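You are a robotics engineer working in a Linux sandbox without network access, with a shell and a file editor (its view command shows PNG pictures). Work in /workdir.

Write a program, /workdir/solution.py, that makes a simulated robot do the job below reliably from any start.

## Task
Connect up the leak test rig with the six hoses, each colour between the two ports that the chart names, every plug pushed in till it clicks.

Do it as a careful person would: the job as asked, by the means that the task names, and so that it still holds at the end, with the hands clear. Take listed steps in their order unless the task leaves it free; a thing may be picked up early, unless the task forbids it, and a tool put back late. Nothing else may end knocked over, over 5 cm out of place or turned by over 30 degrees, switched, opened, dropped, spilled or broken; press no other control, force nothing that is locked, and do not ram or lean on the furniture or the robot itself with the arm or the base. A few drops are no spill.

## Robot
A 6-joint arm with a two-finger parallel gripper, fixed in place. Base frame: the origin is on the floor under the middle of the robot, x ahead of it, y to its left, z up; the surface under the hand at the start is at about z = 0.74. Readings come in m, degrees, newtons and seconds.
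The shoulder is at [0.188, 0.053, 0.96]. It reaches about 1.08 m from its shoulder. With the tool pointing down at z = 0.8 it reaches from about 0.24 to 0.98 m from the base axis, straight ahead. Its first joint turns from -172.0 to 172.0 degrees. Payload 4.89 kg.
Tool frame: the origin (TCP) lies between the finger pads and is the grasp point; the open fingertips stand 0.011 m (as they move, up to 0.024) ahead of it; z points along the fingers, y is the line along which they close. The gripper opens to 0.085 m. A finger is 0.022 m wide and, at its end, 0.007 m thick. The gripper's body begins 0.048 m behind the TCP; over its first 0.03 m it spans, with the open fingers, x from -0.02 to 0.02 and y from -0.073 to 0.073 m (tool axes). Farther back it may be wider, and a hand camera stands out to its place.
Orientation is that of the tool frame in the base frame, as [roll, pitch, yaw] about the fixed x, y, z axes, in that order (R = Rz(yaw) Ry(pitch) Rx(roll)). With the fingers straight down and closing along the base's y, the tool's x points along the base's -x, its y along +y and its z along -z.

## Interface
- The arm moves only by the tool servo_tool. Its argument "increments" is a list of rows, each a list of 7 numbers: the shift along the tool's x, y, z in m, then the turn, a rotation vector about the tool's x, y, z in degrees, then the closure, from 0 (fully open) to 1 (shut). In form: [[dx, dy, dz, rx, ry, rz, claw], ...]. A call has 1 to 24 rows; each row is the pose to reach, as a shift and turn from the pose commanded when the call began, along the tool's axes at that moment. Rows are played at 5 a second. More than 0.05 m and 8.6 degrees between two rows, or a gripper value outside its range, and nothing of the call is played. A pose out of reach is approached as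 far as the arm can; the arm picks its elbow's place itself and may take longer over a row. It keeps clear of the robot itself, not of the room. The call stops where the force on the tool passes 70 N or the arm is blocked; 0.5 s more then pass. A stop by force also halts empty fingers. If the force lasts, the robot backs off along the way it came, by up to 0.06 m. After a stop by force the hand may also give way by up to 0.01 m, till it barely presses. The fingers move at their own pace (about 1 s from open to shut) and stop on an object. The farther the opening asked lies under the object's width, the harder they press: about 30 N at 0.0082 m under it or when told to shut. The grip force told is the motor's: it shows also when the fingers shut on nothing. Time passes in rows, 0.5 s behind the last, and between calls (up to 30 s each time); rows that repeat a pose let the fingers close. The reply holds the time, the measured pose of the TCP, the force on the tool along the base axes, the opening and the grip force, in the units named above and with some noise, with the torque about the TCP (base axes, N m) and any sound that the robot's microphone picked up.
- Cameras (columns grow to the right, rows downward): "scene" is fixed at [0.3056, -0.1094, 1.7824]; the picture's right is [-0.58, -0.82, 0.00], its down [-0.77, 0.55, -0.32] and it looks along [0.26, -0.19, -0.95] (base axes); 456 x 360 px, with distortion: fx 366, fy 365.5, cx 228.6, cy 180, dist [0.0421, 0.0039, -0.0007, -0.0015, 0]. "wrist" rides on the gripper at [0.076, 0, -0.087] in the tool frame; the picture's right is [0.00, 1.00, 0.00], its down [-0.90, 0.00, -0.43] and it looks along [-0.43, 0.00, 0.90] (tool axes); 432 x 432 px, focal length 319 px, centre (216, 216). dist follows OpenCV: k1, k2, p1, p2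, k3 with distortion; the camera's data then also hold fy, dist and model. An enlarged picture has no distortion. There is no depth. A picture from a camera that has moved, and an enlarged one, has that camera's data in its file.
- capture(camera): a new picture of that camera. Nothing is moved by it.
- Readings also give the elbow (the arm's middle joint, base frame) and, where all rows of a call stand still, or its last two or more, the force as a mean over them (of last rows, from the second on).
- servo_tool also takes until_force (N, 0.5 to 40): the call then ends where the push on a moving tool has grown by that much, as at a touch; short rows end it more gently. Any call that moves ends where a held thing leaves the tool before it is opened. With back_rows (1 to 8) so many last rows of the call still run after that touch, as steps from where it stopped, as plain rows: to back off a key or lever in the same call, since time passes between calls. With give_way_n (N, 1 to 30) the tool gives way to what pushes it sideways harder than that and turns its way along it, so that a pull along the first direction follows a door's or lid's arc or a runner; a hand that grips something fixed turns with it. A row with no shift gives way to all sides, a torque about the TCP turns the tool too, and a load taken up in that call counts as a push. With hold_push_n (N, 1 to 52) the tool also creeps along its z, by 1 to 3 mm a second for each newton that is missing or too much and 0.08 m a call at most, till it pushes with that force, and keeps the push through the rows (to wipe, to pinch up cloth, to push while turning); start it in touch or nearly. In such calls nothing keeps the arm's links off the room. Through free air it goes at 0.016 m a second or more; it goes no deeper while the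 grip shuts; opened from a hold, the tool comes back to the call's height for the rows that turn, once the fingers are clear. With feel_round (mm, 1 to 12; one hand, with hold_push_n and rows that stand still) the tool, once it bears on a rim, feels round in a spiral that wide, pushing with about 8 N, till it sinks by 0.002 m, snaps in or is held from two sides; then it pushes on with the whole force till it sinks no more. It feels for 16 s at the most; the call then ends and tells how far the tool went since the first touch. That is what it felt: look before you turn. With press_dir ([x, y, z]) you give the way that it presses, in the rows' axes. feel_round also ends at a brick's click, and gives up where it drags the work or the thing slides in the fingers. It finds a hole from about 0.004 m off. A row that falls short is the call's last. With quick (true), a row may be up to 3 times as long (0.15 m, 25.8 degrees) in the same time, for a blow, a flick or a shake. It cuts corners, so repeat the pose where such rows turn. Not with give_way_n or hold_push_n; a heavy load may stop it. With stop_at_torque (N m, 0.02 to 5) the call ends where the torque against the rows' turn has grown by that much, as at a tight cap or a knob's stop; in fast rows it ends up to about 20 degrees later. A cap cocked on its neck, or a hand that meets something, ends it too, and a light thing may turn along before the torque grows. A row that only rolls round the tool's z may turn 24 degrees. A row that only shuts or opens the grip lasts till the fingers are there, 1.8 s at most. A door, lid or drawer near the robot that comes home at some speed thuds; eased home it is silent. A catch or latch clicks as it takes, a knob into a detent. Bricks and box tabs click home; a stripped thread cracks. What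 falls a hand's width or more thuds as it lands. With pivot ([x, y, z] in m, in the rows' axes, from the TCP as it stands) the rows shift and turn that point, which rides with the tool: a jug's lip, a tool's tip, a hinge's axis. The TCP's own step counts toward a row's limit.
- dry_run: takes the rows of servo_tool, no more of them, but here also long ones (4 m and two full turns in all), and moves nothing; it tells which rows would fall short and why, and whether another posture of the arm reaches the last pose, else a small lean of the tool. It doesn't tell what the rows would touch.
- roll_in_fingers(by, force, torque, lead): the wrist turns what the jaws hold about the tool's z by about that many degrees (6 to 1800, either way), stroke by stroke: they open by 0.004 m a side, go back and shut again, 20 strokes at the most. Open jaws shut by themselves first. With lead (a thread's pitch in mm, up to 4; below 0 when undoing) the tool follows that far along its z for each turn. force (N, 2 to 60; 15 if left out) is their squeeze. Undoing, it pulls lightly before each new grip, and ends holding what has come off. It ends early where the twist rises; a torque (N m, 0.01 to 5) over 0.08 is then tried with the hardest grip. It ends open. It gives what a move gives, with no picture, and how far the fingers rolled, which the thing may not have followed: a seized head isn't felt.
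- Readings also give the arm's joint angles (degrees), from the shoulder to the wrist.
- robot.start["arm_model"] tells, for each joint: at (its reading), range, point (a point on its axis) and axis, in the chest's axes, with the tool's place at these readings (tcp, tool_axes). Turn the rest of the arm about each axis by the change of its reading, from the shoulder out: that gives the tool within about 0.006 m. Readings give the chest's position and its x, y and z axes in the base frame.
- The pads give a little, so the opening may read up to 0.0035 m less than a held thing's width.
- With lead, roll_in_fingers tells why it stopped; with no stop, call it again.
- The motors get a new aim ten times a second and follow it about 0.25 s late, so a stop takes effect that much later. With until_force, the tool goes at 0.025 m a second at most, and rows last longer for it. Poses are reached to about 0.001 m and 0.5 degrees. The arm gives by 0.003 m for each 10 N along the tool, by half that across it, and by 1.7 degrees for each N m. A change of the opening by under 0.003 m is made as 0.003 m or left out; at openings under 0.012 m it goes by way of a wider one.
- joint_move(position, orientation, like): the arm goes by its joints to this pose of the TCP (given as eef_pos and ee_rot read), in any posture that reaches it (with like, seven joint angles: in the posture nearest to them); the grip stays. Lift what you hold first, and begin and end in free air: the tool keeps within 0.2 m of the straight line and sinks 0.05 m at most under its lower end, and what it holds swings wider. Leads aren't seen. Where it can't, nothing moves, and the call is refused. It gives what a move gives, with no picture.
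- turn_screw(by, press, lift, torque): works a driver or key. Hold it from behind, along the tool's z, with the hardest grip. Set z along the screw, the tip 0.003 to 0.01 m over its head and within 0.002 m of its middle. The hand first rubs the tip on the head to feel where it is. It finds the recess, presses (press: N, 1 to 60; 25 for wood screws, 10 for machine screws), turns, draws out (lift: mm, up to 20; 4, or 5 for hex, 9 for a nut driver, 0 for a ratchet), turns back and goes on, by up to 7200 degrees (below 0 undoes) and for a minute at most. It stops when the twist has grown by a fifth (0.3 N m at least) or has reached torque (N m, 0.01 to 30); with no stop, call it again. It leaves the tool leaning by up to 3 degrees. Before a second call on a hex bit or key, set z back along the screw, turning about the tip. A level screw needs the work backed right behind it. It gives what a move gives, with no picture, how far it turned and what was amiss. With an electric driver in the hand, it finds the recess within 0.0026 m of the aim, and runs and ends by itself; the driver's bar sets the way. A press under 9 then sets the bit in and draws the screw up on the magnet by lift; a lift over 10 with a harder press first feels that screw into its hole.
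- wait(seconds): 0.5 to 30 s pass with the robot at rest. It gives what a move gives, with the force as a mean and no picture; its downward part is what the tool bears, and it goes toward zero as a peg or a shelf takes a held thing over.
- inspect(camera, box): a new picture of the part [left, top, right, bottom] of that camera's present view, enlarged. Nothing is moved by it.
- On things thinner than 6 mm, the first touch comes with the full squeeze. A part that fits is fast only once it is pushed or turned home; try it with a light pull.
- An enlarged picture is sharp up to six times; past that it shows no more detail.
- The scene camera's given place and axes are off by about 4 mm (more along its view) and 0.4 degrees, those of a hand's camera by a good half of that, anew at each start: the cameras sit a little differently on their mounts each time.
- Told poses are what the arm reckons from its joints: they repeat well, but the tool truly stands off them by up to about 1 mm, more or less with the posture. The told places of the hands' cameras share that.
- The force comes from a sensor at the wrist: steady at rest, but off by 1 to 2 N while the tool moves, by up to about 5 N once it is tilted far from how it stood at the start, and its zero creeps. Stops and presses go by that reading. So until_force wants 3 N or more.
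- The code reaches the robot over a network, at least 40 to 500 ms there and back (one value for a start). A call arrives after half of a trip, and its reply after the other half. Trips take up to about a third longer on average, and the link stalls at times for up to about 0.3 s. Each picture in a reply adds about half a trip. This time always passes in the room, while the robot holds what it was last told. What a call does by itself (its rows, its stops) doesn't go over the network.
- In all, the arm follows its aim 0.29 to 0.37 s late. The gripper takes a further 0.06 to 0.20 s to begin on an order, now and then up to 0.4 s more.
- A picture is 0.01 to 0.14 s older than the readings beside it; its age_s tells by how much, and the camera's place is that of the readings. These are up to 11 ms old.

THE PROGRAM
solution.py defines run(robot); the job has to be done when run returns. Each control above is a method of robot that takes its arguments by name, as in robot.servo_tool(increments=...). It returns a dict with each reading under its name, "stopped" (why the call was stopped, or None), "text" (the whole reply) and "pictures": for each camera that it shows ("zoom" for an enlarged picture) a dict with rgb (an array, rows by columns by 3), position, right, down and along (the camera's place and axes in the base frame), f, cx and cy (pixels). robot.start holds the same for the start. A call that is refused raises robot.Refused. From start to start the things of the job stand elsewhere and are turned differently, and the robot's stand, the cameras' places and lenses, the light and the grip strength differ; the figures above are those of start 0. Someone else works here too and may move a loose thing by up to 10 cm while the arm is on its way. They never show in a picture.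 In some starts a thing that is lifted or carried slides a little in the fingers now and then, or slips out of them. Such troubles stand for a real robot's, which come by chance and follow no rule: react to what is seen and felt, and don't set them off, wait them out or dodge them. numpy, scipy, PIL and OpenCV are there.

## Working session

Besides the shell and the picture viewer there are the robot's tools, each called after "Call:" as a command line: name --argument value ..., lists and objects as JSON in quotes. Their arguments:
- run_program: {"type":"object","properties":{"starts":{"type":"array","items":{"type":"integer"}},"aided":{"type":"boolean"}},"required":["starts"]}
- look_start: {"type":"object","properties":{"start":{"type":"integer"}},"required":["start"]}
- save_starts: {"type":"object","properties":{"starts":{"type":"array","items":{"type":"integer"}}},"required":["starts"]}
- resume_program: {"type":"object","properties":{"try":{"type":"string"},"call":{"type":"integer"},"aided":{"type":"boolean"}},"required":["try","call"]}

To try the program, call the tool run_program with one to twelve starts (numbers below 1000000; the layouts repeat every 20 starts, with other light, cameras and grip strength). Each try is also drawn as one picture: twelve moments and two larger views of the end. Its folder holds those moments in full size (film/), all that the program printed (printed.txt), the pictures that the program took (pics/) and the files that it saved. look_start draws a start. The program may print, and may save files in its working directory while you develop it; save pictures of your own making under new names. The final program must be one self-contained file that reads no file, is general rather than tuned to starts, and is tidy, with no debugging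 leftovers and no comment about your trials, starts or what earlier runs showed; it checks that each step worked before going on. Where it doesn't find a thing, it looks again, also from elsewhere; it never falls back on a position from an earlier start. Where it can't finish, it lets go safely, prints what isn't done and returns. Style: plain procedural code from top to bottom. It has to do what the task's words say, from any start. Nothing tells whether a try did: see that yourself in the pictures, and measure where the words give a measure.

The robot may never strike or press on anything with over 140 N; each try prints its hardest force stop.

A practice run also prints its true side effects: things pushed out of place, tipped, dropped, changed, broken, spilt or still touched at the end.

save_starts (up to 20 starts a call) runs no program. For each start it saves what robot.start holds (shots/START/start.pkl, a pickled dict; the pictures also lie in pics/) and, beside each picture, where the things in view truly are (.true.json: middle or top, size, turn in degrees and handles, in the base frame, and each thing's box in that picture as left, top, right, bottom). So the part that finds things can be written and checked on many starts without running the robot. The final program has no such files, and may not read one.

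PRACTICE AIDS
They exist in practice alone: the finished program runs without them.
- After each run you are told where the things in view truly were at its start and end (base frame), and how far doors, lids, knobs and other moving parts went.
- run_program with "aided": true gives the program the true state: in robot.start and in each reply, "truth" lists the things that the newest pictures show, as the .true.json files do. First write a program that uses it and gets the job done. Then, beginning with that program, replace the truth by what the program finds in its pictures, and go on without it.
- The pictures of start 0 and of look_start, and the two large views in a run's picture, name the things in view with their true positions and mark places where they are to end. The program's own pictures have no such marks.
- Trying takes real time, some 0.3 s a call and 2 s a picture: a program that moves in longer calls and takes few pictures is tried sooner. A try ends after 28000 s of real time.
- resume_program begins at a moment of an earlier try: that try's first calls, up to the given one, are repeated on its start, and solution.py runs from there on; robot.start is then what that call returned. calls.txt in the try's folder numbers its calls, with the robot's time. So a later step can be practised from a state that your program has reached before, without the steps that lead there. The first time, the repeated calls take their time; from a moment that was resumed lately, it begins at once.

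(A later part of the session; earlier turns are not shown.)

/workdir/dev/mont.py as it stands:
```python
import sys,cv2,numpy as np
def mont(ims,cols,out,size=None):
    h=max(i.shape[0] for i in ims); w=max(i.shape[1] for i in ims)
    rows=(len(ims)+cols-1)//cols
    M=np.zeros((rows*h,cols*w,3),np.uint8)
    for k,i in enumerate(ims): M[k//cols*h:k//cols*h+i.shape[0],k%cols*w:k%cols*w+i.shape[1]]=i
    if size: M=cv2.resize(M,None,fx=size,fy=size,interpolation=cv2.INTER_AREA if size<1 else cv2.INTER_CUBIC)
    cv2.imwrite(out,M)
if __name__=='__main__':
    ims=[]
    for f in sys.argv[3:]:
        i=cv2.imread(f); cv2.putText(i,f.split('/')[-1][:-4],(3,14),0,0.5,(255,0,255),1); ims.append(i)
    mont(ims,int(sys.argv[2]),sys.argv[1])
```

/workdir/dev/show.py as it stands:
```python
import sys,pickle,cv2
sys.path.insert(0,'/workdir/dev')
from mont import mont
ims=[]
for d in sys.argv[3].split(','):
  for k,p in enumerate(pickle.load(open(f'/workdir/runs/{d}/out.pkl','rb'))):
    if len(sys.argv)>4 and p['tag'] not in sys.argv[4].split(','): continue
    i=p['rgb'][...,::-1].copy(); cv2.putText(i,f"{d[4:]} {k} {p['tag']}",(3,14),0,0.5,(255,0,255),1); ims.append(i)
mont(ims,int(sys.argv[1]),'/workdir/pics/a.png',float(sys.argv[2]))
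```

Call:
run_program --starts '[0,1,2,3,4,5,6,8,10,13,14,15]' --aided true

```text
start 0: the program crashed; ended at 39 s after 30 calls; force stops 0; side effects: none; picture: runs/009_start0/film.png
truly, at the start (base frame, m): red hose middle [0.57, -0.072, 0.744]; red hose plug middle [0.662, -0.011, 0.747], turned -73.0 degrees; red hose plug middle [0.681, -0.072, 0.747], turned -73.0 degrees; yellow hose middle [0.568, -0.357, 0.744]; yellow hose plug middle [0.653, -0.286, 0.747], turned -67.0 degrees; yellow hose plug middle [0.678, -0.344, 0.747], turned -67.0 degrees; blue hose middle [0.549, 0.024, 0.744]; blue hose plug middle [0.624, 0.105, 0.747], turned -60.0 degrees; blue hose plug middle [0.656, 0.05, 0.747], turned -60.0 degrees; green hose middle [0.504, -0.162, 0.744]; green hose plug middle [0.613, -0.176, 0.747], turned -114.0 degrees; green hose plug middle [0.587, -0.234, 0.747], turned -114.0 degrees; orange hose middle [0.51, -0.62, 0.744]; orange hose plug middle [0.587, -0.541, 0.747], turned -61.0 degrees; orange hose plug middle [0.617, -0.597, 0.747], turned -61.0 degrees; black hose middle [0.58, -0.486, 0.744]
truly, at the end (base frame, m): red hose middle [0.57, -0.072, 0.744]; red hose plug middle [0.662, -0.011, 0.747], turned -73.0 degrees; red hose plug middle [0.681, -0.072, 0.747], turned -73.0 degrees; yellow hose middle [0.568, -0.357, 0.744]; yellow hose plug middle [0.653, -0.286, 0.747], turned -67.0 degrees; yellow hose plug middle [0.678, -0.344, 0.747], turned -67.0 degrees; blue hose middle [0.549, 0.024, 0.744]; blue hose plug middle [0.624, 0.105, 0.747], turned -60.0 degrees; blue hose plug middle [0.656, 0.05, 0.747], turned -60.0 degrees; green hose middle [0.504, -0.162, 0.744]; green hose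 plug middle [0.613, -0.176, 0.747], turned -114.0 degrees; green hose plug middle [0.587, -0.234, 0.747], turned -114.0 degrees; orange hose middle [0.51, -0.62, 0.744]; orange hose plug middle [0.587, -0.541, 0.747], turned -61.0 degrees; orange hose plug middle [0.617, -0.597, 0.747], turned -61.0 degrees; black hose middle [0.58, -0.486, 0.744]
-27.14645239877434 7 (array([ 0.72512654, -0.37514633,  0.78      ]), 0.09677734859572715)
7 11 [ 0.72453411 -0.27613194  0.78      ] 0.26833295550101904
3 11 [ 0.72453411 -0.27613194  0.78      ] 0.26833295550101904
5 12 [ 0.72449937 -0.25124001  0.78      ] 0.22382046033723704
[0.    0.059 0.097 0.154 0.192 0.252 0.31  0.348 0.386 0.444 0.502 0.541]
Traceback (most recent call last):
  File "solution.py", line 182, in run
    T.sort(key=crowd); pick=[]
    ~~~~~~^^^^^^^^^^^
  File "solution.py", line 181, in crowd
    def crowd(t): return min(np.linalg.norm(np.subtract(t['centre'],u['centre'])) for u in T if u is not t)-20*(t['centre'][2]-0.747)-0.015*('black' in t['name'])
                         ~~~^^^^^^^^^^^^^^^^^^^^^^^^^^^^^^^^^^^^^^^^^^^^^^^^^^^^^^^^^^^^^^^^^^^^^^^^^^^^^^^
ValueError: min() iterable argument is empty

start 1: the program crashed; ended at 40 s after 30 calls; force stops 0; side effects: none; picture: runs/009_start1/film.png
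truly, at the start (base frame, m): red hose middle [0.291, 0.677, 0.744]; red hose plug middle [0.389, 0.728, 0.747], turned -79.0 degrees; red hose plug middle [0.4, 0.665, 0.747], turned -79.0 degrees; yellow hose middle [0.422, 0.537, 0.744]; yellow hose plug middle [0.505, 0.605, 0.747], turned -70.0 degrees; yellow hose plug middle [0.535, 0.548, 0.747], turned -68.0 degrees; blue hose middle [0.148, 0.707, 0.744]; blue hose plug middle [0.219, 0.791, 0.747], turned -57.0 degrees; blue hose plug middle [0.254, 0.737, 0.747], turned -57.0 degrees; green hose middle [0.334, 0.554, 0.746]; green hose plug middle [0.43, 0.606, 0.747], turned -77.0 degrees; green hose plug middle [0.441, 0.553, 0.748], turned -74.0 degrees; orange hose middle [0.52, 0.277, 0.744]; orange hose plug middle [0.557, 0.381, 0.747], turned -37.0 degrees; orange hose plug middle [0.608, 0.342, 0.747], turned -37.0 degrees; black hose middle [0.571, 0.374, 0.75]
truly, at the end (base frame, m): red hose middle [0.291, 0.677, 0.744]; red hose plug middle [0.389, 0.728, 0.747], turned -79.0 degrees; red hose plug middle [0.4, 0.665, 0.747], turned -79.0 degrees; yellow hose middle [0.422, 0.537, 0.744]; yellow hose plug middle [0.505, 0.605, 0.747], turned -70.0 degrees; yellow hose plug middle [0.535, 0.548, 0.747], turned -68.0 degrees; blue hose middle [0.148, 0.707, 0.744]; blue hose plug middle [0.219, 0.791, 0.747], turned -57.0 degrees; blue hose plug middle [0.254, 0.737, 0.747], turned -57.0 degrees; green hose middle [0.334, 0.554, 0.746]; green hose plug middle [0.43, 0.606, 0.747], turned -77.0 degrees; green hose plug middle [0.441, 0.553, 0.748], turned -74.0 degrees; orange hose middle [0.52, 0.277, 0.744]; orange hose plug middle [0.557, 0.381, 0.747], turned -37.0 degrees; orange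 hose plug middle [0.608, 0.342, 0.747], turned -37.0 degrees; black hose middle [0.571, 0.374, 0.75]
41.21933169879037 7 (array([0.63601253, 0.52683544, 0.78      ]), 44.931167601190495)
8 11 [0.56601534 0.59640566 0.78      ] 45.1040141397643
3 11 [0.56601534 0.59640566 0.78      ] 45.1040141397643
5 12 [0.54844478 0.61386679 0.78      ] 45.12160691786266
[0.    0.057 0.095 0.154 0.192 0.249 0.308 0.346 0.385 0.443 0.501 0.539]
Traceback (most recent call last):
  File "solution.py", line 182, in run
    T.sort(key=crowd); pick=[]
    ~~~~~~^^^^^^^^^^^
  File "solution.py", line 181, in crowd
    def crowd(t): return min(np.linalg.norm(np.subtract(t['centre'],u['centre'])) for u in T if u is not t)-20*(t['centre'][2]-0.747)-0.015*('black' in t['name'])
                         ~~~^^^^^^^^^^^^^^^^^^^^^^^^^^^^^^^^^^^^^^^^^^^^^^^^^^^^^^^^^^^^^^^^^^^^^^^^^^^^^^^
ValueError: min() iterable argument is empty

start 2: the program crashed; ended at 49 s after 30 calls; force stops 0; side effects: none; picture: runs/009_start2/film.png
truly, at the start (base frame, m): red hose middle [0.558, 0.071, 0.744]; red hose plug middle [0.669, 0.079, 0.747], turned -103.0 degrees; red hose plug middle [0.654, 0.017, 0.747], turned -103.0 degrees; yellow hose middle [0.519, -0.193, 0.744]; yellow hose plug middle [0.622, -0.22, 0.747], turned -120.0 degrees; yellow hose plug middle [0.608, -0.251, 0.747], turned -106.0 degrees; blue hose middle [0.563, 0.227, 0.744]; blue hose plug middle [0.667, 0.191, 0.747], turned -126.0 degrees; blue hose plug middle [0.63, 0.139, 0.747], turned -126.0 degrees; green hose middle [0.571, -0.102, 0.744]; green hose plug middle [0.677, -0.074, 0.747], turned -91.0 degrees; green hose plug middle [0.674, -0.124, 0.747], turned -85.0 degrees; orange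 hose middle [0.662, -0.485, 0.744]; orange hose plug middle [0.769, -0.493, 0.747], turned -111.0 degrees; orange hose plug middle [0.757, -0.536, 0.747], turned -103.0 degrees; black hose middle [0.579, -0.274, 0.746]
truly, at the end (base frame, m): red hose middle [0.558, 0.071, 0.744]; red hose plug middle [0.669, 0.079, 0.747], turned -103.0 degrees; red hose plug middle [0.654, 0.017, 0.747], turned -103.0 degrees; yellow hose middle [0.519, -0.193, 0.744]; yellow hose plug middle [0.622, -0.22, 0.747], turned -120.0 degrees; yellow hose plug middle [0.608, -0.251, 0.747], turned -106.0 degrees; blue hose middle [0.563, 0.227, 0.744]; blue hose plug middle [0.667, 0.191, 0.747], turned -126.0 degrees; blue hose plug middle [0.63, 0.139, 0.747], turned -126.0 degrees; green hose middle [0.571, -0.102, 0.744]; green hose plug middle [0.677, -0.074, 0.747], turned -91.0 degrees; green hose plug middle [0.674, -0.124, 0.747], turned -85.0 degrees; orange hose middle [0.662, -0.485, 0.744]; orange hose plug middle [0.769, -0.493, 0.747], turned -111.0 degrees; orange hose plug middle [0.757, -0.536, 0.747], turned -103.0 degrees; black hose middle [0.579, -0.274, 0.746]
-29.453518755637425 4 (array([ 0.72317917, -0.34526837,  0.78      ]), -0.13515354366548799)
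8 9 [ 0.72356761 -0.22484767  0.78      ] -0.1744401151287486
3 9 [ 0.72356761 -0.22484767  0.78      ] -0.1744401151287486
6 12 [ 0.72370519 -0.15103514  0.78      ] -0.13551484845912487
[0.    0.058 0.096 0.155 0.192 0.25  0.308 0.346 0.385 0.443 0.501 0.538]
Traceback (most recent call last):
  File "solution.py", line 182, in run
    T.sort(key=crowd); pick=[]
    ~~~~~~^^^^^^^^^^^
  File "solution.py", line 181, in crowd
    def crowd(t): return min(np.linalg.norm(np.subtract(t['centre'],u['centre'])) for u in T if u is not t)-20*(t['centre'][2]-0.747)-0.015*('black' in t['name'])
                         ~~~^^^^^^^^^^^^^^^^^^^^^^^^^^^^^^^^^^^^^^^^^^^^^^^^^^^^^^^^^^^^^^^^^^^^^^^^^^^^^^^
ValueError: min() iterable argument is empty

start 3: the program crashed; ended at 39 s after 34 calls; force stops 0; side effects: none; picture: runs/009_start3/film.png
truly, at the start (base frame, m): red hose middle [0.586, -0.345, 0.75]; red hose plug middle [0.68, -0.384, 0.748], turned 80.0 degrees; red hose plug middle [0.668, -0.406, 0.748], turned 41.0 degrees; yellow hose middle [0.423, -0.434, 0.744]; yellow hose plug middle [0.516, -0.493, 0.747], turned -139.0 degrees; yellow hose plug middle [0.468, -0.535, 0.747], turned -139.0 degrees; blue hose middle [0.692, -0.23, 0.744]; blue hose plug middle [0.8, -0.261, 0.747], turned -122.0 degrees; blue hose plug middle [0.762, -0.312, 0.747], turned -121.0 degrees; green hose middle [0.577, -0.366, 0.744]; green hose plug middle [0.656, -0.443, 0.747], turned -152.0 degrees; green hose plug middle [0.6, -0.474, 0.747], turned -151.0 degrees; orange hose middle [0.235, -0.605, 0.744]; orange hose plug middle [0.336, -0.65, 0.747], turned -131.0 degrees; orange hose plug middle [0.294, -0.698, 0.747], turned -131.0 degrees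; black hose middle [0.349, -0.533, 0.744]
truly, at the end (base frame, m): red hose middle [0.586, -0.345, 0.75]; red hose plug middle [0.68, -0.384, 0.748], turned 80.0 degrees; red hose plug middle [0.668, -0.406, 0.748], turned 41.0 degrees; yellow hose middle [0.423, -0.434, 0.744]; yellow hose plug middle [0.516, -0.493, 0.747], turned -139.0 degrees; yellow hose plug middle [0.468, -0.535, 0.747], turned -139.0 degrees; blue hose middle [0.692, -0.23, 0.744]; blue hose plug middle [0.8, -0.261, 0.747], turned -122.0 degrees; blue hose plug middle [0.762, -0.312, 0.747], turned -121.0 degrees; green hose middle [0.577, -0.366, 0.744]; green hose plug middle [0.656, -0.443, 0.747], turned -152.0 degrees; green hose plug middle [0.6, -0.474, 0.747], turned -151.0 degrees; orange hose middle [0.235, -0.605, 0.744]; orange hose plug middle [0.336, -0.65, 0.747], turned -131.0 degrees; orange hose plug middle [0.294, -0.698, 0.747], turned -131.0 degrees; black hose middle [0.349, -0.533, 0.744]
-1.484165253945149 0 None
-31.48416525394515 6 (array([ 0.72033836, -0.44096281,  0.78      ]), -44.618308248713205)
3 6 [ 0.72033836 -0.44096281  0.78      ] -44.618308248713205
7 10 [ 0.6506468  -0.51136186  0.78      ] -44.68565392418933
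3 10 [ 0.6506468  -0.51136186  0.78      ] -44.68565392418933
6 12 [ 0.61558861 -0.54641937  0.78      ] -44.81974186081929
[0.    0.058 0.096 0.154 0.192 0.25  0.311 0.348 0.387 0.445 0.502 0.541]
Traceback (most recent call last):
  File "solution.py", line 182, in run
    T.sort(key=crowd); pick=[]
    ~~~~~~^^^^^^^^^^^
  File "solution.py", line 181, in crowd
    def crowd(t): return min(np.linalg.norm(np.subtract(t['centre'],u['centre'])) for u in T if u is not t)-20*(t['centre'][2]-0.747)-0.015*('black' in t['name'])
                         ~~~^^^^^^^^^^^^^^^^^^^^^^^^^^^^^^^^^^^^^^^^^^^^^^^^^^^^^^^^^^^^^^^^^^^^^^^^^^^^^^^
ValueError: min() iterable argument is empty

start 4: the program crashed; ended at 43 s after 34 calls; force stops 0; side effects: none; picture: runs/009_start4/film.png
truly, at the start (base frame, m): red hose middle [0.508, 0.451, 0.744]; red hose plug middle [0.534, 0.559, 0.747], turned -30.0 degrees; red hose plug middle [0.589, 0.527, 0.747], turned -30.0 degrees; yellow hose middle [0.687, 0.251, 0.744]; yellow hose plug middle [0.74, 0.348, 0.747], turned -46.0 degrees; yellow hose plug middle [0.785, 0.302, 0.747], turned -46.0 degrees; blue hose middle [0.48, 0.613, 0.744]; blue hose plug middle [0.526, 0.713, 0.747], turned -41.0 degrees; blue hose plug middle [0.574, 0.671, 0.747], turned -41.0 degrees; green hose middle [0.624, 0.332, 0.744]; green hose plug middle [0.68, 0.427, 0.747], turned -48.0 degrees; green hose plug middle [0.723, 0.38, 0.747], turned -48.0 degrees; orange hose middle [0.733, 0.042, 0.745]; orange hose plug middle [0.758, 0.149, 0.748], turned -30.0 degrees; orange hose plug middle [0.814, 0.117, 0.747], turned -30.0 degrees; black hose middle [0.771, 0.171, 0.744]
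truly, at the end (base frame, m): red hose middle [0.508, 0.451, 0.744]; red hose plug middle [0.534, 0.559, 0.747], turned -30.0 degrees; red hose plug middle [0.589, 0.527, 0.747], turned -30.0 degrees; yellow hose middle [0.687, 0.251, 0.744]; yellow hose plug middle [0.74, 0.348, 0.747], turned -46.0 degrees; yellow hose plug middle [0.785, 0.302, 0.747], turned -46.0 degrees; blue hose middle [0.48, 0.613, 0.744]; blue hose plug middle [0.526, 0.713, 0.747], turned -41.0 degrees; blue hose plug middle [0.574, 0.671, 0.747], turned -41.0 degrees; green hose middle [0.624, 0.332, 0.744]; green hose plug middle [0.68, 0.427, 0.747], turned -48.0 degrees; green hose plug middle [0.723, 0.38, 0.747], turned -48.0 degrees; orange hose middle [0.733, 0.042, 0.745]; orange hose plug middle [0.758, 0.149, 0.748], turned -30.0 degrees; orange hose plug middle [0.814, 0.117, 0.747], turned -30.0 degrees; black hose middle [0.771, 0.171, 0.744]
-10.902990614110518 0 None
-40.90299061411052 0 None
19.097009385889482 7 (array([0.84247906, 0.30981861, 0.78      ]), 45.140561867163576)
8 11 [0.77446734 0.3797823  0.78      ] 44.46188737628119
4 11 [0.77446734 0.3797823  0.78      ] 44.46188737628119
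5 12 [0.75715358 0.39743192 0.78      ] 44.45896470331081
[0.    0.06  0.097 0.155 0.192 0.25  0.308 0.345 0.383 0.44  0.498 0.536]
Traceback (most recent call last):
  File "solution.py", line 182, in run
    T.sort(key=crowd); pick=[]
    ~~~~~~^^^^^^^^^^^
  File "solution.py", line 181, in crowd
    def crowd(t): return min(np.linalg.norm(np.subtract(t['centre'],u['centre'])) for u in T if u is not t)-20*(t['centre'][2]-0.747)-0.015*('black' in t['name'])
                         ~~~^^^^^^^^^^^^^^^^^^^^^^^^^^^^^^^^^^^^^^^^^^^^^^^^^^^^^^^^^^^^^^^^^^^^^^^^^^^^^^^
ValueError: min() iterable argument is empty

start 5: the program crashed; ended at 36 s after 34 calls; force stops 0; side effects: none; picture: runs/009_start5/film.png
truly, at the start (base frame, m): red hose middle [0.496, 0.065, 0.744]; red hose plug middle [0.599, 0.108, 0.747], turned -85.0 degrees; red hose plug middle [0.604, 0.043, 0.747], turned -85.0 degrees; yellow hose middle [0.556, -0.19, 0.744]; yellow hose plug middle [0.647, -0.13, 0.747], turned -73.0 degrees; yellow hose plug middle [0.666, -0.191, 0.747], turned -73.0 degrees; blue hose middle [0.601, 0.281, 0.744]; blue hose plug middle [0.711, 0.279, 0.747], turned -108.0 degrees; blue hose plug middle [0.691, 0.218, 0.747], turned -108.0 degrees; green hose middle [0.577, 0.05, 0.746]; green hose plug middle [0.682, 0.034, 0.747], turned -116.0 degrees; green hose plug middle [0.668, -0.008, 0.747], turned -106.0 degrees; orange hose middle [0.611, -0.469, 0.744]; orange hose plug middle [0.682, -0.385, 0.747], turned -57.0 degrees; orange hose plug middle [0.717, -0.439, 0.747], turned -57.0 degrees; black hose middle [0.526, -0.323, 0.744]
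truly, at the end (base frame, m): red hose middle [0.496, 0.065, 0.744]; red hose plug middle [0.599, 0.108, 0.747], turned -85.0 degrees; red hose plug middle [0.604, 0.043, 0.747], turned -85.0 degrees; yellow hose middle [0.556, -0.19, 0.744]; yellow hose plug middle [0.647, -0.13, 0.747], turned -73.0 degrees; yellow hose plug middle [0.666, -0.191, 0.747], turned -73.0 degrees; blue hose middle [0.601, 0.281, 0.744]; blue hose plug middle [0.711, 0.279, 0.747], turned -108.0 degrees; blue hose plug middle [0.691, 0.218, 0.747], turned -108.0 degrees; green hose middle [0.577, 0.05, 0.746]; green hose plug middle [0.682, 0.034, 0.747], turned -116.0 degrees; green hose plug middle [0.668, -0.008, 0.747], turned -106.0 degrees; orange hose middle [0.611, -0.469, 0.744]; orange hose plug middle [0.682, -0.385, 0.747], turned -57.0 degrees; orange hose plug middle [0.717, -0.439, 0.747], turned -57.0 degrees; black hose middle [0.526, -0.323, 0.744]
-30.519741226121624 3 (array([ 0.72372322, -0.32503727,  0.78      ]), 0.206319871819632)
7 7 [ 0.72228442 -0.22590422  0.78      ] 0.6578446296699616
3 7 [ 0.72228442 -0.22590422  0.78      ] 0.6578446296699616
8 11 [ 0.72190635 -0.12723244  0.78      ] 0.32277067075489924
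3 11 [ 0.72190635 -0.12723244  0.78      ] 0.32277067075489924
5 12 [ 0.7218988  -0.10255064  0.78      ] 0.2518008769124005
[0.    0.055 0.094 0.153 0.192 0.247 0.306 0.345 0.384 0.442 0.501 0.54 ]
Traceback (most recent call last):
  File "solution.py", line 182, in run
    T.sort(key=crowd); pick=[]
    ~~~~~~^^^^^^^^^^^
  File "solution.py", line 181, in crowd
    def crowd(t): return min(np.linalg.norm(np.subtract(t['centre'],u['centre'])) for u in T if u is not t)-20*(t['centre'][2]-0.747)-0.015*('black' in t['name'])
                         ~~~^^^^^^^^^^^^^^^^^^^^^^^^^^^^^^^^^^^^^^^^^^^^^^^^^^^^^^^^^^^^^^^^^^^^^^^^^^^^^^^
ValueError: min() iterable argument is empty

start 6: the program crashed; ended at 33 s after 30 calls; force stops 0; side effects: none; picture: runs/009_start6/film.png
truly, at the start (base frame, m): red hose middle [0.658, 0.0, 0.744]; red hose plug middle [0.763, 0.044, 0.747], turned -90.0 degrees; red hose plug middle [0.763, -0.02, 0.747], turned -90.0 degrees; yellow hose middle [0.664, -0.242, 0.744]; yellow hose plug middle [0.773, -0.222, 0.747], turned -97.0 degrees; yellow hose plug middle [0.765, -0.286, 0.747], turned -97.0 degrees; blue hose middle [0.548, 0.079, 0.744]; blue hose plug middle [0.655, 0.103, 0.747], turned -94.0 degrees; blue hose plug middle [0.651, 0.039, 0.747], turned -94.0 degrees; green hose middle [0.614, -0.12, 0.744]; green hose plug middle [0.716, -0.08, 0.747], turned -86.0 degrees; green hose plug middle [0.721, -0.143, 0.747], turned -85.0 degrees; orange hose middle [0.539, -0.408, 0.746]; orange hose plug middle [0.647, -0.383, 0.748], turned -93.0 degrees; orange hose plug middle [0.643, -0.446, 0.747], turned -94.0 degrees; black hose middle [0.646, -0.37, 0.748]
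truly, at the end (base frame, m): yellow hose middle [0.664, -0.242, 0.744]; yellow hose plug middle [0.773, -0.222, 0.747], turned -97.0 degrees; yellow hose plug middle [0.765, -0.286, 0.747], turned -97.0 degrees; blue hose middle [0.548, 0.079, 0.744]; green hose middle [0.614, -0.12, 0.744]; green hose plug middle [0.721, -0.143, 0.747], turned -85.0 degrees; orange hose middle [0.539, -0.408, 0.746]; orange hose plug middle [0.647, -0.383, 0.748], turned -93.0 degrees; orange hose plug middle [0.643, -0.446, 0.747], turned -94.0 degrees; black hose middle [0.646, -0.37, 0.748]; black hose plug middle [0.754, -0.338, 0.747], turned -99.0 degrees; black hose plug middle [0.744, -0.401, 0.747], turned -99.0 degrees
13.978425745505865 1 None
-16.021574254494134 7 (array([ 0.82287956, -0.23110173,  0.78      ]), -0.005433329284085947)
6 10 [ 0.82296894 -0.15672687  0.78      ] -0.04888891197687454
4 12 [ 0.82298863 -0.20584791  0.78      ] -0.019097724615669574
[0.    0.059 0.097 0.156 0.194 0.253 0.311 0.349 0.388 0.446 0.501 0.539]
Traceback (most recent call last):
  File "solution.py", line 182, in run
    T.sort(key=crowd); pick=[]
    ~~~~~~^^^^^^^^^^^
  File "solution.py", line 181, in crowd
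    def crowd(t): return min(np.linalg.norm(np.subtract(t['centre'],u['centre'])) for u in T if u is not t)-20*(t['centre'][2]-0.747)-0.015*('black' in t['name'])
                         ~~~^^^^^^^^^^^^^^^^^^^^^^^^^^^^^^^^^^^^^^^^^^^^^^^^^^^^^^^^^^^^^^^^^^^^^^^^^^^^^^^
ValueError: min() iterable argument is empty

start 8: the program crashed; ended at 28 s after 28 calls; force stops 0; side effects: none; picture: runs/009_start8/film.png
truly, at the start (base frame, m): red hose middle [0.592, 0.126, 0.746]; red hose plug middle [0.683, 0.183, 0.747], turned -74.0 degrees; red hose plug middle [0.699, 0.143, 0.747], turned -66.0 degrees; yellow hose middle [0.618, -0.064, 0.744]; yellow hose plug middle [0.722, -0.029, 0.747], turned -88.0 degrees; yellow hose plug middle [0.724, -0.093, 0.747], turned -88.0 degrees; blue hose middle [0.511, 0.21, 0.744]; blue hose plug middle [0.609, 0.255, 0.747], turned -82.0 degrees; blue hose plug middle [0.618, 0.21, 0.747], turned -73.0 degrees; green hose middle [0.608, 0.08, 0.746]; green hose plug middle [0.708, 0.043, 0.748], turned -126.0 degrees; green hose plug middle [0.687, 0.009, 0.747], turned -116.0 degrees; orange hose middle [0.508, -0.207, 0.745]; orange hose plug middle [0.615, -0.176, 0.747], turned -90.0 degrees; orange hose plug middle [0.612, -0.241, 0.748], turned -91.0 degrees; black hose middle [0.623, -0.221, 0.744]
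truly, at the end (base frame, m): red hose middle [0.592, 0.126, 0.746]; red hose plug middle [0.683, 0.183, 0.747], turned -74.0 degrees; red hose plug middle [0.699, 0.143, 0.747], turned -66.0 degrees; yellow hose middle [0.618, -0.064, 0.744]; yellow hose plug middle [0.722, -0.029, 0.747], turned -88.0 degrees; yellow hose plug middle [0.724, -0.093, 0.747], turned -88.0 degrees; blue hose middle [0.511, 0.21, 0.744]; blue hose plug middle [0.609, 0.255, 0.747], turned -82.0 degrees; blue hose plug middle [0.618, 0.21, 0.747], turned -73.0 degrees; green hose middle [0.608, 0.08, 0.746]; green hose plug middle [0.708, 0.043, 0.748], turned -126.0 degrees; green hose plug middle [0.687, 0.009, 0.747], turned -116.0 degrees; orange hose middle [0.508, -0.207, 0.745]; orange hose plug middle [0.615, -0.176, 0.747], turned -90.0 degrees; orange hose plug middle [0.612, -0.241, 0.748], turned -91.0 degrees; black hose middle [0.623, -0.221, 0.744]
-1.521979460652963 6 (array([ 0.77883838, -0.0069767 ,  0.78      ]), -0.2772439315957571)
6 9 [0.77877365 0.0671931  0.78      ] -0.05876366278403377
6 12 [ 0.7785055  -0.00634093  0.78      ] -0.14820781671948613
[0.    0.058 0.097 0.155 0.193 0.252 0.31  0.348 0.387 0.442 0.501 0.539]
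Traceback (most recent call last):
  File "solution.py", line 182, in run
    T.sort(key=crowd); pick=[]
    ~~~~~~^^^^^^^^^^^
  File "solution.py", line 181, in crowd
    def crowd(t): return min(np.linalg.norm(np.subtract(t['centre'],u['centre'])) for u in T if u is not t)-20*(t['centre'][2]-0.747)-0.015*('black' in t['name'])
                         ~~~^^^^^^^^^^^^^^^^^^^^^^^^^^^^^^^^^^^^^^^^^^^^^^^^^^^^^^^^^^^^^^^^^^^^^^^^^^^^^^^
ValueError: min() iterable argument is empty

start 10: the program crashed; ended at 37 s after 32 calls; force stops 0; side effects: none; picture: runs/009_start10/film.png
truly, at the start (base frame, m): red hose middle [0.631, 0.022, 0.744]; red hose plug middle [0.714, 0.096, 0.747], turned -65.0 degrees; red hose plug middle [0.741, 0.038, 0.747], turned -65.0 degrees; yellow hose middle [0.645, -0.196, 0.744]; yellow hose plug middle [0.74, -0.14, 0.747], turned -76.0 degrees; yellow hose plug middle [0.755, -0.202, 0.747], turned -76.0 degrees; blue hose middle [0.659, 0.198, 0.744]; blue hose plug middle [0.751, 0.258, 0.747], turned -73.0 degrees; blue hose plug middle [0.769, 0.197, 0.747], turned -73.0 degrees; green hose middle [0.63, -0.101, 0.744]; green hose plug middle [0.709, -0.024, 0.747], turned -63.0 degrees; green hose plug middle [0.738, -0.081, 0.747], turned -63.0 degrees; orange hose middle [0.644, -0.467, 0.744]; orange hose plug middle [0.733, -0.401, 0.747], turned -71.0 degrees; orange hose plug middle [0.754, -0.461, 0.747], turned -70.0 degrees; black hose middle [0.585, -0.307, 0.744]
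truly, at the end (base frame, m): red hose middle [0.631, 0.022, 0.744]; red hose plug middle [0.714, 0.096, 0.747], turned -65.0 degrees; red hose plug middle [0.741, 0.038, 0.747], turned -65.0 degrees; yellow hose middle [0.645, -0.196, 0.744]; yellow hose plug middle [0.74, -0.14, 0.747], turned -76.0 degrees; yellow hose plug middle [0.755, -0.202, 0.747], turned -76.0 degrees; blue hose middle [0.659, 0.198, 0.744]; blue hose plug middle [0.751, 0.258, 0.747], turned -73.0 degrees; blue hose plug middle [0.769, 0.197, 0.747], turned -73.0 degrees; green hose middle [0.63, -0.101, 0.744]; green hose plug middle [0.709, -0.024, 0.747], turned -63.0 degrees; green hose plug middle [0.738, -0.081, 0.747], turned -63.0 degrees; orange hose middle [0.644, -0.467, 0.744]; orange hose plug middle [0.733, -0.401, 0.747], turned -71.0 degrees; orange hose plug middle [0.754, -0.461, 0.747], turned -70.0 degrees; black hose middle [0.585, -0.307, 0.744]
4.111199065217484 6 (array([0.81671558, 0.04567581, 0.78      ]), -0.06428678908017744)
3 6 [0.81671558 0.04567581 0.78      ] -0.06428678908017744
7 10 [ 0.81668922 -0.05186839  0.78      ] -0.02940283510796559
3 10 [ 0.81668922 -0.05186839  0.78      ] -0.02940283510796559
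6 12 [ 0.81681309 -0.10117336  0.78      ] 0.04445405670616588
[0.    0.058 0.096 0.154 0.192 0.249 0.307 0.345 0.383 0.44  0.499 0.537]
Traceback (most recent call last):
  File "solution.py", line 182, in run
    T.sort(key=crowd); pick=[]
    ~~~~~~^^^^^^^^^^^
  File "solution.py", line 181, in crowd
    def crowd(t): return min(np.linalg.norm(np.subtract(t['centre'],u['centre'])) for u in T if u is not t)-20*(t['centre'][2]-0.747)-0.015*('black' in t['name'])
                         ~~~^^^^^^^^^^^^^^^^^^^^^^^^^^^^^^^^^^^^^^^^^^^^^^^^^^^^^^^^^^^^^^^^^^^^^^^^^^^^^^^
ValueError: min() iterable argument is empty

start 13: the program crashed; ended at 38 s after 28 calls; force stops 0; side effects: none; picture: runs/009_start13/film.png
truly, at the start (base frame, m): red hose middle [0.14, 0.797, 0.752]; red hose plug middle [0.228, 0.863, 0.747], turned -73.0 degrees; red hose plug middle [0.247, 0.802, 0.747], turned -73.0 degrees; yellow hose middle [0.361, 0.587, 0.744]; yellow hose plug middle [0.387, 0.696, 0.747], turned -28.0 degrees; yellow hose plug middle [0.436, 0.663, 0.747], turned -28.0 degrees; blue hose middle [0.075, 0.709, 0.744]; blue hose plug middle [0.107, 0.814, 0.747], turned -34.0 degrees; blue hose plug middle [0.16, 0.779, 0.747], turned -34.0 degrees; green hose middle [0.223, 0.646, 0.744]; green hose plug middle [0.269, 0.747, 0.747], turned -42.0 degrees; green hose plug middle [0.317, 0.704, 0.747], turned -42.0 degrees; orange hose middle [0.596, 0.411, 0.744]; orange hose plug middle [0.58, 0.52, 0.747], turned -9.0 degrees; orange hose plug middle [0.643, 0.51, 0.747], turned -9.0 degrees; black hose middle [0.443, 0.507, 0.744]
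truly, at the end (base frame, m): red hose middle [0.14, 0.797, 0.752]; red hose plug middle [0.228, 0.863, 0.747], turned -73.0 degrees; red hose plug middle [0.247, 0.802, 0.747], turned -73.0 degrees; yellow hose middle [0.361, 0.587, 0.744]; yellow hose plug middle [0.387, 0.696, 0.747], turned -28.0 degrees; yellow hose plug middle [0.436, 0.663, 0.747], turned -28.0 degrees; blue hose middle [0.075, 0.709, 0.744]; blue hose plug middle [0.107, 0.814, 0.747], turned -34.0 degrees; blue hose plug middle [0.16, 0.779, 0.747], turned -34.0 degrees; green hose middle [0.223, 0.646, 0.744]; green hose plug middle [0.269, 0.747, 0.747], turned -42.0 degrees; green hose plug middle [0.317, 0.704, 0.747], turned -42.0 degrees; orange hose middle [0.596, 0.411, 0.744]; orange hose plug middle [0.58, 0.52, 0.747], turned -9.0 degrees; orange hose plug middle [0.643, 0.51, 0.747], turned -9.0 degrees; black hose middle [0.443, 0.507, 0.744]
57.3985972437345 7 (array([0.45700755, 0.70673653, 0.78      ]), 44.74879413091583)
7 11 [0.38761119 0.77607016 0.78      ] 44.934623642762425
4 12 [0.40468979 0.75894333 0.78      ] 44.931180026427825
[0.    0.059 0.098 0.157 0.192 0.251 0.31  0.348 0.387 0.445 0.504 0.54 ]
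Traceback (most recent call last):
  File "solution.py", line 182, in run
    T.sort(key=crowd); pick=[]
    ~~~~~~^^^^^^^^^^^
  File "solution.py", line 181, in crowd
    def crowd(t): return min(np.linalg.norm(np.subtract(t['centre'],u['centre'])) for u in T if u is not t)-20*(t['centre'][2]-0.747)-0.015*('black' in t['name'])
                         ~~~^^^^^^^^^^^^^^^^^^^^^^^^^^^^^^^^^^^^^^^^^^^^^^^^^^^^^^^^^^^^^^^^^^^^^^^^^^^^^^^
ValueError: min() iterable argument is empty

start 14: the program crashed; ended at 48 s after 30 calls; force stops 0; side effects: none; picture: runs/009_start14/film.png
truly, at the start (base frame, m): red hose middle [0.692, -0.118, 0.744]; red hose plug middle [0.766, -0.037, 0.747], turned -59.0 degrees; red hose plug middle [0.795, -0.081, 0.747], turned -54.0 degrees; yellow hose middle [0.666, -0.297, 0.744]; yellow hose plug middle [0.769, -0.255, 0.747], turned -84.0 degrees; yellow hose plug middle [0.774, -0.323, 0.747], turned -87.0 degrees; blue hose middle [0.729, 0.029, 0.744]; blue hose plug middle [0.831, 0.069, 0.747], turned -85.0 degrees; blue hose plug middle [0.836, 0.006, 0.747], turned -85.0 degrees; green hose middle [0.714, -0.262, 0.749]; green hose plug middle [0.816, -0.314, 0.747], turned 80.0 degrees; green hose plug middle [0.822, -0.228, 0.747], turned 90.0 degrees; orange hose middle [0.624, -0.529, 0.744]; orange hose plug middle [0.735, -0.525, 0.747], turned -105.0 degrees; orange hose plug middle [0.718, -0.587, 0.747], turned -105.0 degrees; black hose middle [0.627, -0.429, 0.744]
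truly, at the end (base frame, m): red hose middle [0.692, -0.118, 0.744]; red hose plug middle [0.766, -0.037, 0.747], turned -59.0 degrees; red hose plug middle [0.795, -0.081, 0.747], turned -54.0 degrees; yellow hose middle [0.666, -0.297, 0.744]; yellow hose plug middle [0.769, -0.255, 0.747], turned -84.0 degrees; yellow hose plug middle [0.774, -0.323, 0.747], turned -87.0 degrees; blue hose middle [0.729, 0.029, 0.744]; blue hose plug middle [0.831, 0.069, 0.747], turned -85.0 degrees; blue hose plug middle [0.836, 0.006, 0.747], turned -85.0 degrees; green hose middle [0.714, -0.262, 0.749]; green hose plug middle [0.816, -0.314, 0.747], turned 80.0 degrees; green hose plug middle [0.822, -0.228, 0.747], turned 90.0 degrees; orange hose middle [0.624, -0.529, 0.744]; orange hose plug middle [0.735, -0.525, 0.747], turned -105.0 degrees; orange hose plug middle [0.718, -0.587, 0.747], turned -105.0 degrees; black hose middle [0.627, -0.429, 0.744]
-33.69053015288809 4 (array([ 0.87133748, -0.44581604,  0.78      ]), 0.11473196983529424)
8 9 [ 0.8715029  -0.32542303  0.78      ] -0.020441008946917413
3 9 [ 0.8715029  -0.32542303  0.78      ] -0.020441008946917413
6 12 [ 0.87149884 -0.25163983  0.78      ] -0.004897569903688969
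[0.    0.058 0.096 0.155 0.192 0.25  0.308 0.346 0.385 0.443 0.501 0.539]
Traceback (most recent call last):
  File "solution.py", line 182, in run
    T.sort(key=crowd); pick=[]
    ~~~~~~^^^^^^^^^^^
  File "solution.py", line 181, in crowd
    def crowd(t): return min(np.linalg.norm(np.subtract(t['centre'],u['centre'])) for u in T if u is not t)-20*(t['centre'][2]-0.747)-0.015*('black' in t['name'])
                         ~~~^^^^^^^^^^^^^^^^^^^^^^^^^^^^^^^^^^^^^^^^^^^^^^^^^^^^^^^^^^^^^^^^^^^^^^^^^^^^^^^
ValueError: min() iterable argument is empty

start 15: the program crashed; ended at 32 s after 28 calls; force stops 0; side effects: none; picture: runs/009_start15/film.png
truly, at the start (base frame, m): red hose middle [0.564, -0.059, 0.744]; red hose plug middle [0.671, -0.069, 0.747], turned -112.0 degrees; red hose plug middle [0.658, -0.114, 0.747], turned -104.0 degrees; yellow hose middle [0.583, -0.371, 0.747]; yellow hose plug middle [0.667, -0.299, 0.747], turned -66.0 degrees; yellow hose plug middle [0.692, -0.359, 0.748], turned -67.0 degrees; blue hose middle [0.49, 0.116, 0.746]; blue hose plug middle [0.591, 0.098, 0.749], turned 90.0 degrees; blue hose plug middle [0.576, 0.069, 0.747], turned 50.0 degrees; green hose middle [0.495, -0.203, 0.744]; green hose plug middle [0.601, -0.175, 0.747], turned -92.0 degrees; green hose plug middle [0.599, -0.238, 0.747], turned -92.0 degrees; orange hose middle [0.557, -0.557, 0.744]; orange hose plug middle [0.667, -0.547, 0.747], turned -102.0 degrees; orange hose plug middle [0.653, -0.61, 0.747], turned -102.0 degrees; black hose middle [0.539, -0.39, 0.746]
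truly, at the end (base frame, m): red hose middle [0.564, -0.059, 0.744]; red hose plug middle [0.671, -0.069, 0.747], turned -112.0 degrees; red hose plug middle [0.658, -0.114, 0.747], turned -104.0 degrees; yellow hose middle [0.583, -0.371, 0.747]; yellow hose plug middle [0.667, -0.299, 0.747], turned -66.0 degrees; yellow hose plug middle [0.692, -0.359, 0.748], turned -67.0 degrees; blue hose middle [0.49, 0.116, 0.746]; blue hose plug middle [0.591, 0.098, 0.749], turned 90.0 degrees; blue hose plug middle [0.576, 0.069, 0.747], turned 50.0 degrees; green hose middle [0.495, -0.203, 0.744]; green hose plug middle [0.601, -0.175, 0.747], turned -92.0 degrees; green hose plug middle [0.599, -0.238, 0.747], turned -92.0 degrees; orange hose middle [0.557, -0.557, 0.744]; orange hose plug middle [0.667, -0.547, 0.747], turned -102.0 degrees; orange hose plug middle [0.653, -0.61, 0.747], turned -102.0 degrees; black hose middle [0.539, -0.39, 0.746]
-23.83337241467689 7 (array([ 0.72169603, -0.32624511,  0.78      ]), 0.014926008361650162)
7 11 [ 0.72230793 -0.22849129  0.78      ] -0.2431540022738698
4 12 [ 0.72241195 -0.2526216   0.78      ] -0.132717444508595
[0.    0.058 0.096 0.154 0.193 0.25  0.308 0.346 0.383 0.441 0.499 0.537]
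Traceback (most recent call last):
  File "solution.py", line 182, in run
    T.sort(key=crowd); pick=[]
    ~~~~~~^^^^^^^^^^^
  File "solution.py", line 181, in crowd
    def crowd(t): return min(np.linalg.norm(np.subtract(t['centre'],u['centre'])) for u in T if u is not t)-20*(t['centre'][2]-0.747)-0.015*('black' in t['name'])
                         ~~~^^^^^^^^^^^^^^^^^^^^^^^^^^^^^^^^^^^^^^^^^^^^^^^^^^^^^^^^^^^^^^^^^^^^^^^^^^^^^^^
ValueError: min() iterable argument is empty
```

```bash
cd /workdir; sed -i 's/T.sort(key=crowd); pick/T=sorted(T,key=crowd); pick/; s/^TR=\[\[\]\]/TR=[[]]\nprint=lambda *a:None/' solution.py; cp solution.py dev/survey_run2.py
```

```text
(no output)
```

Call:
run_program --starts '[1,3,10,14,15,18]' --aided true

```text
start 1: the program ran to its end; ended at 63 s after 48 calls; force stops 0; side effects: none; picture: runs/010_start1/film.png
truly, at the start (base frame, m): red hose middle [0.291, 0.677, 0.744]; red hose plug middle [0.389, 0.728, 0.747], turned -79.0 degrees; red hose plug middle [0.4, 0.665, 0.747], turned -79.0 degrees; yellow hose middle [0.422, 0.537, 0.744]; yellow hose plug middle [0.505, 0.605, 0.747], turned -70.0 degrees; yellow hose plug middle [0.535, 0.548, 0.747], turned -68.0 degrees; blue hose middle [0.148, 0.707, 0.744]; blue hose plug middle [0.219, 0.791, 0.747], turned -57.0 degrees; blue hose plug middle [0.254, 0.737, 0.747], turned -57.0 degrees; green hose middle [0.334, 0.554, 0.746]; green hose plug middle [0.43, 0.606, 0.747], turned -77.0 degrees; green hose plug middle [0.441, 0.553, 0.748], turned -74.0 degrees; orange hose middle [0.52, 0.277, 0.744]; orange hose plug middle [0.557, 0.381, 0.747], turned -37.0 degrees; orange hose plug middle [0.608, 0.342, 0.747], turned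 -37.0 degrees; black hose middle [0.571, 0.374, 0.75]
truly, at the end (base frame, m): red hose middle [0.291, 0.677, 0.744]; red hose plug middle [0.389, 0.728, 0.747], turned -79.0 degrees; red hose plug middle [0.4, 0.665, 0.747], turned -79.0 degrees; yellow hose middle [0.422, 0.537, 0.744]; yellow hose plug middle [0.505, 0.605, 0.747], turned -70.0 degrees; yellow hose plug middle [0.535, 0.548, 0.747], turned -68.0 degrees; blue hose middle [0.148, 0.707, 0.744]; blue hose plug middle [0.219, 0.791, 0.747], turned -57.0 degrees; blue hose plug middle [0.254, 0.737, 0.747], turned -57.0 degrees; green hose middle [0.334, 0.554, 0.746]; green hose plug middle [0.43, 0.606, 0.747], turned -77.0 degrees; green hose plug middle [0.441, 0.553, 0.748], turned -74.0 degrees; orange hose middle [0.52, 0.277, 0.744]; orange hose plug middle [0.557, 0.381, 0.747], turned -37.0 degrees; orange hose plug middle [0.608, 0.342, 0.747], turned -37.0 degrees; black hose middle [0.571, 0.374, 0.75]

start 3: the program ran to its end; ended at 59 s after 52 calls; force stops 0; side effects: none; picture: runs/010_start3/film.png
truly, at the start (base frame, m): red hose middle [0.586, -0.345, 0.75]; red hose plug middle [0.68, -0.384, 0.748], turned 80.0 degrees; red hose plug middle [0.668, -0.406, 0.748], turned 41.0 degrees; yellow hose middle [0.423, -0.434, 0.744]; yellow hose plug middle [0.516, -0.493, 0.747], turned -139.0 degrees; yellow hose plug middle [0.468, -0.535, 0.747], turned -139.0 degrees; blue hose middle [0.692, -0.23, 0.744]; blue hose plug middle [0.8, -0.261, 0.747], turned -122.0 degrees; blue hose plug middle [0.762, -0.312, 0.747], turned -121.0 degrees; green hose middle [0.577, -0.366, 0.744]; green hose plug middle [0.656, -0.443, 0.747],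 turned -152.0 degrees; green hose plug middle [0.6, -0.474, 0.747], turned -151.0 degrees; orange hose middle [0.235, -0.605, 0.744]; orange hose plug middle [0.336, -0.65, 0.747], turned -131.0 degrees; orange hose plug middle [0.294, -0.698, 0.747], turned -131.0 degrees; black hose middle [0.349, -0.533, 0.744]
truly, at the end (base frame, m): red hose middle [0.586, -0.345, 0.75]; red hose plug middle [0.68, -0.384, 0.748], turned 80.0 degrees; red hose plug middle [0.668, -0.406, 0.748], turned 41.0 degrees; yellow hose middle [0.423, -0.434, 0.744]; yellow hose plug middle [0.516, -0.493, 0.747], turned -139.0 degrees; yellow hose plug middle [0.468, -0.535, 0.747], turned -139.0 degrees; blue hose middle [0.692, -0.23, 0.744]; blue hose plug middle [0.8, -0.261, 0.747], turned -122.0 degrees; blue hose plug middle [0.762, -0.312, 0.747], turned -121.0 degrees; green hose middle [0.577, -0.366, 0.744]; green hose plug middle [0.656, -0.443, 0.747], turned -152.0 degrees; green hose plug middle [0.6, -0.474, 0.747], turned -151.0 degrees; orange hose middle [0.235, -0.605, 0.744]; orange hose plug middle [0.336, -0.65, 0.747], turned -131.0 degrees; orange hose plug middle [0.294, -0.698, 0.747], turned -131.0 degrees; black hose middle [0.349, -0.533, 0.744]

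start 10: the program ran to its end; ended at 55 s after 50 calls; force stops 0; side effects: none; picture: runs/010_start10/film.png
truly, at the start (base frame, m): red hose middle [0.631, 0.022, 0.744]; red hose plug middle [0.714, 0.096, 0.747], turned -65.0 degrees; red hose plug middle [0.741, 0.038, 0.747], turned -65.0 degrees; yellow hose middle [0.645, -0.196, 0.744]; yellow hose plug middle [0.74, -0.14, 0.747], turned -76.0 degrees; yellow hose plug middle [0.755, -0.202, 0.747], turned -76.0 degrees; blue hose middle [0.659, 0.198, 0.744]; blue hose plug middle [0.751, 0.258, 0.747], turned -73.0 degrees; blue hose plug middle [0.769, 0.197, 0.747], turned -73.0 degrees; green hose middle [0.63, -0.101, 0.744]; green hose plug middle [0.709, -0.024, 0.747], turned -63.0 degrees; green hose plug middle [0.738, -0.081, 0.747], turned -63.0 degrees; orange hose middle [0.644, -0.467, 0.744]; orange hose plug middle [0.733, -0.401, 0.747], turned -71.0 degrees; orange hose plug middle [0.754, -0.461, 0.747], turned -70.0 degrees; black hose middle [0.585, -0.307, 0.744]
truly, at the end (base frame, m): red hose middle [0.631, 0.022, 0.744]; red hose plug middle [0.714, 0.096, 0.747], turned -65.0 degrees; red hose plug middle [0.741, 0.038, 0.747], turned -65.0 degrees; yellow hose middle [0.645, -0.196, 0.744]; yellow hose plug middle [0.74, -0.14, 0.747], turned -76.0 degrees; yellow hose plug middle [0.755, -0.202, 0.747], turned -76.0 degrees; blue hose middle [0.659, 0.198, 0.744]; blue hose plug middle [0.751, 0.258, 0.747], turned -73.0 degrees; blue hose plug middle [0.769, 0.197, 0.747], turned -73.0 degrees; green hose middle [0.63, -0.101, 0.744]; green hose plug middle [0.709, -0.024, 0.747], turned -63.0 degrees; green hose plug middle [0.738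, -0.081, 0.747], turned -63.0 degrees; orange hose middle [0.644, -0.467, 0.744]; orange hose plug middle [0.733, -0.401, 0.747], turned -71.0 degrees; orange hose plug middle [0.754, -0.461, 0.747], turned -70.0 degrees; black hose middle [0.585, -0.307, 0.744]

start 14: the program ran to its end; ended at 77 s after 48 calls; force stops 0; side effects: none; picture: runs/010_start14/film.png
truly, at the start (base frame, m): red hose middle [0.692, -0.118, 0.744]; red hose plug middle [0.766, -0.037, 0.747], turned -59.0 degrees; red hose plug middle [0.795, -0.081, 0.747], turned -54.0 degrees; yellow hose middle [0.666, -0.297, 0.744]; yellow hose plug middle [0.769, -0.255, 0.747], turned -84.0 degrees; yellow hose plug middle [0.774, -0.323, 0.747], turned -87.0 degrees; blue hose middle [0.729, 0.029, 0.744]; blue hose plug middle [0.831, 0.069, 0.747], turned -85.0 degrees; blue hose plug middle [0.836, 0.006, 0.747], turned -85.0 degrees; green hose middle [0.714, -0.262, 0.749]; green hose plug middle [0.816, -0.314, 0.747], turned 80.0 degrees; green hose plug middle [0.822, -0.228, 0.747], turned 90.0 degrees; orange hose middle [0.624, -0.529, 0.744]; orange hose plug middle [0.735, -0.525, 0.747], turned -105.0 degrees; orange hose plug middle [0.718, -0.587, 0.747], turned -105.0 degrees; black hose middle [0.627, -0.429, 0.744]
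truly, at the end (base frame, m): red hose middle [0.692, -0.118, 0.744]; red hose plug middle [0.766, -0.037, 0.747], turned -59.0 degrees; red hose plug middle [0.795, -0.081, 0.747], turned -54.0 degrees; yellow hose middle [0.666, -0.297, 0.744]; yellow hose plug middle [0.769, -0.255, 0.747], turned -84.0 degrees; yellow hose plug middle [0.774, -0.323, 0.747], turned -87.0 degrees; blue hose middle [0.729, 0.029, 0.744]; blue hose plug middle [0.831, 0.069, 0.747], turned -85.0 degrees; blue hose plug middle [0.836, 0.006, 0.747], turned -85.0 degrees; green hose middle [0.714, -0.262, 0.749]; green hose plug middle [0.816, -0.314, 0.747], turned 80.0 degrees; green hose plug middle [0.822, -0.228, 0.747], turned 90.0 degrees; orange hose middle [0.624, -0.529, 0.744]; orange hose plug middle [0.735, -0.525, 0.747], turned -105.0 degrees; orange hose plug middle [0.718, -0.587, 0.747], turned -105.0 degrees; black hose middle [0.627, -0.429, 0.744]

start 15: the program ran to its end; ended at 55 s after 46 calls; force stops 0; side effects: none; picture: runs/010_start15/film.png
truly, at the start (base frame, m): red hose middle [0.564, -0.059, 0.744]; red hose plug middle [0.671, -0.069, 0.747], turned -112.0 degrees; red hose plug middle [0.658, -0.114, 0.747], turned -104.0 degrees; yellow hose middle [0.583, -0.371, 0.747]; yellow hose plug middle [0.667, -0.299, 0.747], turned -66.0 degrees; yellow hose plug middle [0.692, -0.359, 0.748], turned -67.0 degrees; blue hose middle [0.49, 0.116, 0.746]; blue hose plug middle [0.591, 0.098, 0.749], turned 90.0 degrees; blue hose plug middle [0.576, 0.069, 0.747], turned 50.0 degrees; green hose middle [0.495, -0.203, 0.744]; green hose plug middle [0.601, -0.175, 0.747], turned -92.0 degrees; green hose plug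 middle [0.599, -0.238, 0.747], turned -92.0 degrees; orange hose middle [0.557, -0.557, 0.744]; orange hose plug middle [0.667, -0.547, 0.747], turned -102.0 degrees; orange hose plug middle [0.653, -0.61, 0.747], turned -102.0 degrees; black hose middle [0.539, -0.39, 0.746]
truly, at the end (base frame, m): red hose middle [0.564, -0.059, 0.744]; red hose plug middle [0.671, -0.069, 0.747], turned -112.0 degrees; red hose plug middle [0.658, -0.114, 0.747], turned -104.0 degrees; yellow hose middle [0.583, -0.371, 0.747]; yellow hose plug middle [0.667, -0.299, 0.747], turned -66.0 degrees; yellow hose plug middle [0.692, -0.359, 0.748], turned -67.0 degrees; blue hose middle [0.49, 0.116, 0.746]; blue hose plug middle [0.591, 0.098, 0.749], turned 90.0 degrees; blue hose plug middle [0.576, 0.069, 0.747], turned 50.0 degrees; green hose middle [0.495, -0.203, 0.744]; green hose plug middle [0.601, -0.175, 0.747], turned -92.0 degrees; orange hose middle [0.557, -0.557, 0.744]; orange hose plug middle [0.667, -0.547, 0.747], turned -102.0 degrees; orange hose plug middle [0.653, -0.61, 0.747], turned -102.0 degrees; black hose middle [0.539, -0.39, 0.746]; black hose plug middle [0.626, -0.454, 0.747], turned -139.0 degrees

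start 18: the program ran to its end; ended at 61 s after 48 calls; force stops 0; side effects: none; picture: runs/010_start18/film.png
truly, at the start (base frame, m): red hose middle [0.664, 0.132, 0.744]; red hose plug middle [0.775, 0.127, 0.747], turned -109.0 degrees; red hose plug middle [0.753, 0.067, 0.747], turned -109.0 degrees; yellow hose middle [0.611, -0.161, 0.746]; yellow hose plug middle [0.704, -0.102, 0.747], turned -75.0 degrees; yellow hose plug middle [0.721, -0.164, 0.747], turned -74.0 degrees; blue hose middle [0.574, 0.237, 0.745]; blue hose plug middle [0.677, 0.2, 0.747], turned -127.0 degrees; blue hose plug middle [0.636, 0.144, 0.748], turned -129.0 degrees; green hose middle [0.678, -0.023, 0.744]; green hose plug middle [0.78, 0.018, 0.747], turned -85.0 degrees; green hose plug middle [0.786, -0.045, 0.747], turned -85.0 degrees; orange hose middle [0.627, -0.413, 0.744]; orange hose plug middle [0.73, -0.374, 0.747], turned -86.0 degrees; orange hose plug middle [0.734, -0.438, 0.747], turned -86.0 degrees; black hose middle [0.583, -0.213, 0.746]
truly, at the end (base frame, m): red hose middle [0.664, 0.132, 0.744]; red hose plug middle [0.775, 0.127, 0.747], turned -109.0 degrees; red hose plug middle [0.753, 0.067, 0.747], turned -109.0 degrees; yellow hose plug middle [0.704, -0.102, 0.747], turned -75.0 degrees; yellow hose plug middle [0.721, -0.164, 0.747], turned -74.0 degrees; blue hose middle [0.574, 0.237, 0.745]; blue hose plug middle [0.677, 0.2, 0.747], turned -127.0 degrees; blue hose plug middle [0.636, 0.144, 0.748], turned -129.0 degrees; green hose middle [0.678, -0.023, 0.744]; green hose plug middle [0.78, 0.018, 0.747], turned -85.0 degrees; green hose plug middle [0.786, -0.045, 0.747], turned -85.0 degrees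; orange hose middle [0.627, -0.413, 0.744]; orange hose plug middle [0.73, -0.374, 0.747], turned -86.0 degrees; orange hose plug middle [0.734, -0.438, 0.747], turned -86.0 degrees; black hose middle [0.583, -0.213, 0.746]; black hose plug middle [0.659, -0.287, 0.748], turned -148.0 degrees
```

```bash
cd /workdir; python3 dev/show.py 9 0.48 010_start1,010_start3,010_start10,010_start14,010_start15,010_start18 plug
```

```text
(no output)
```

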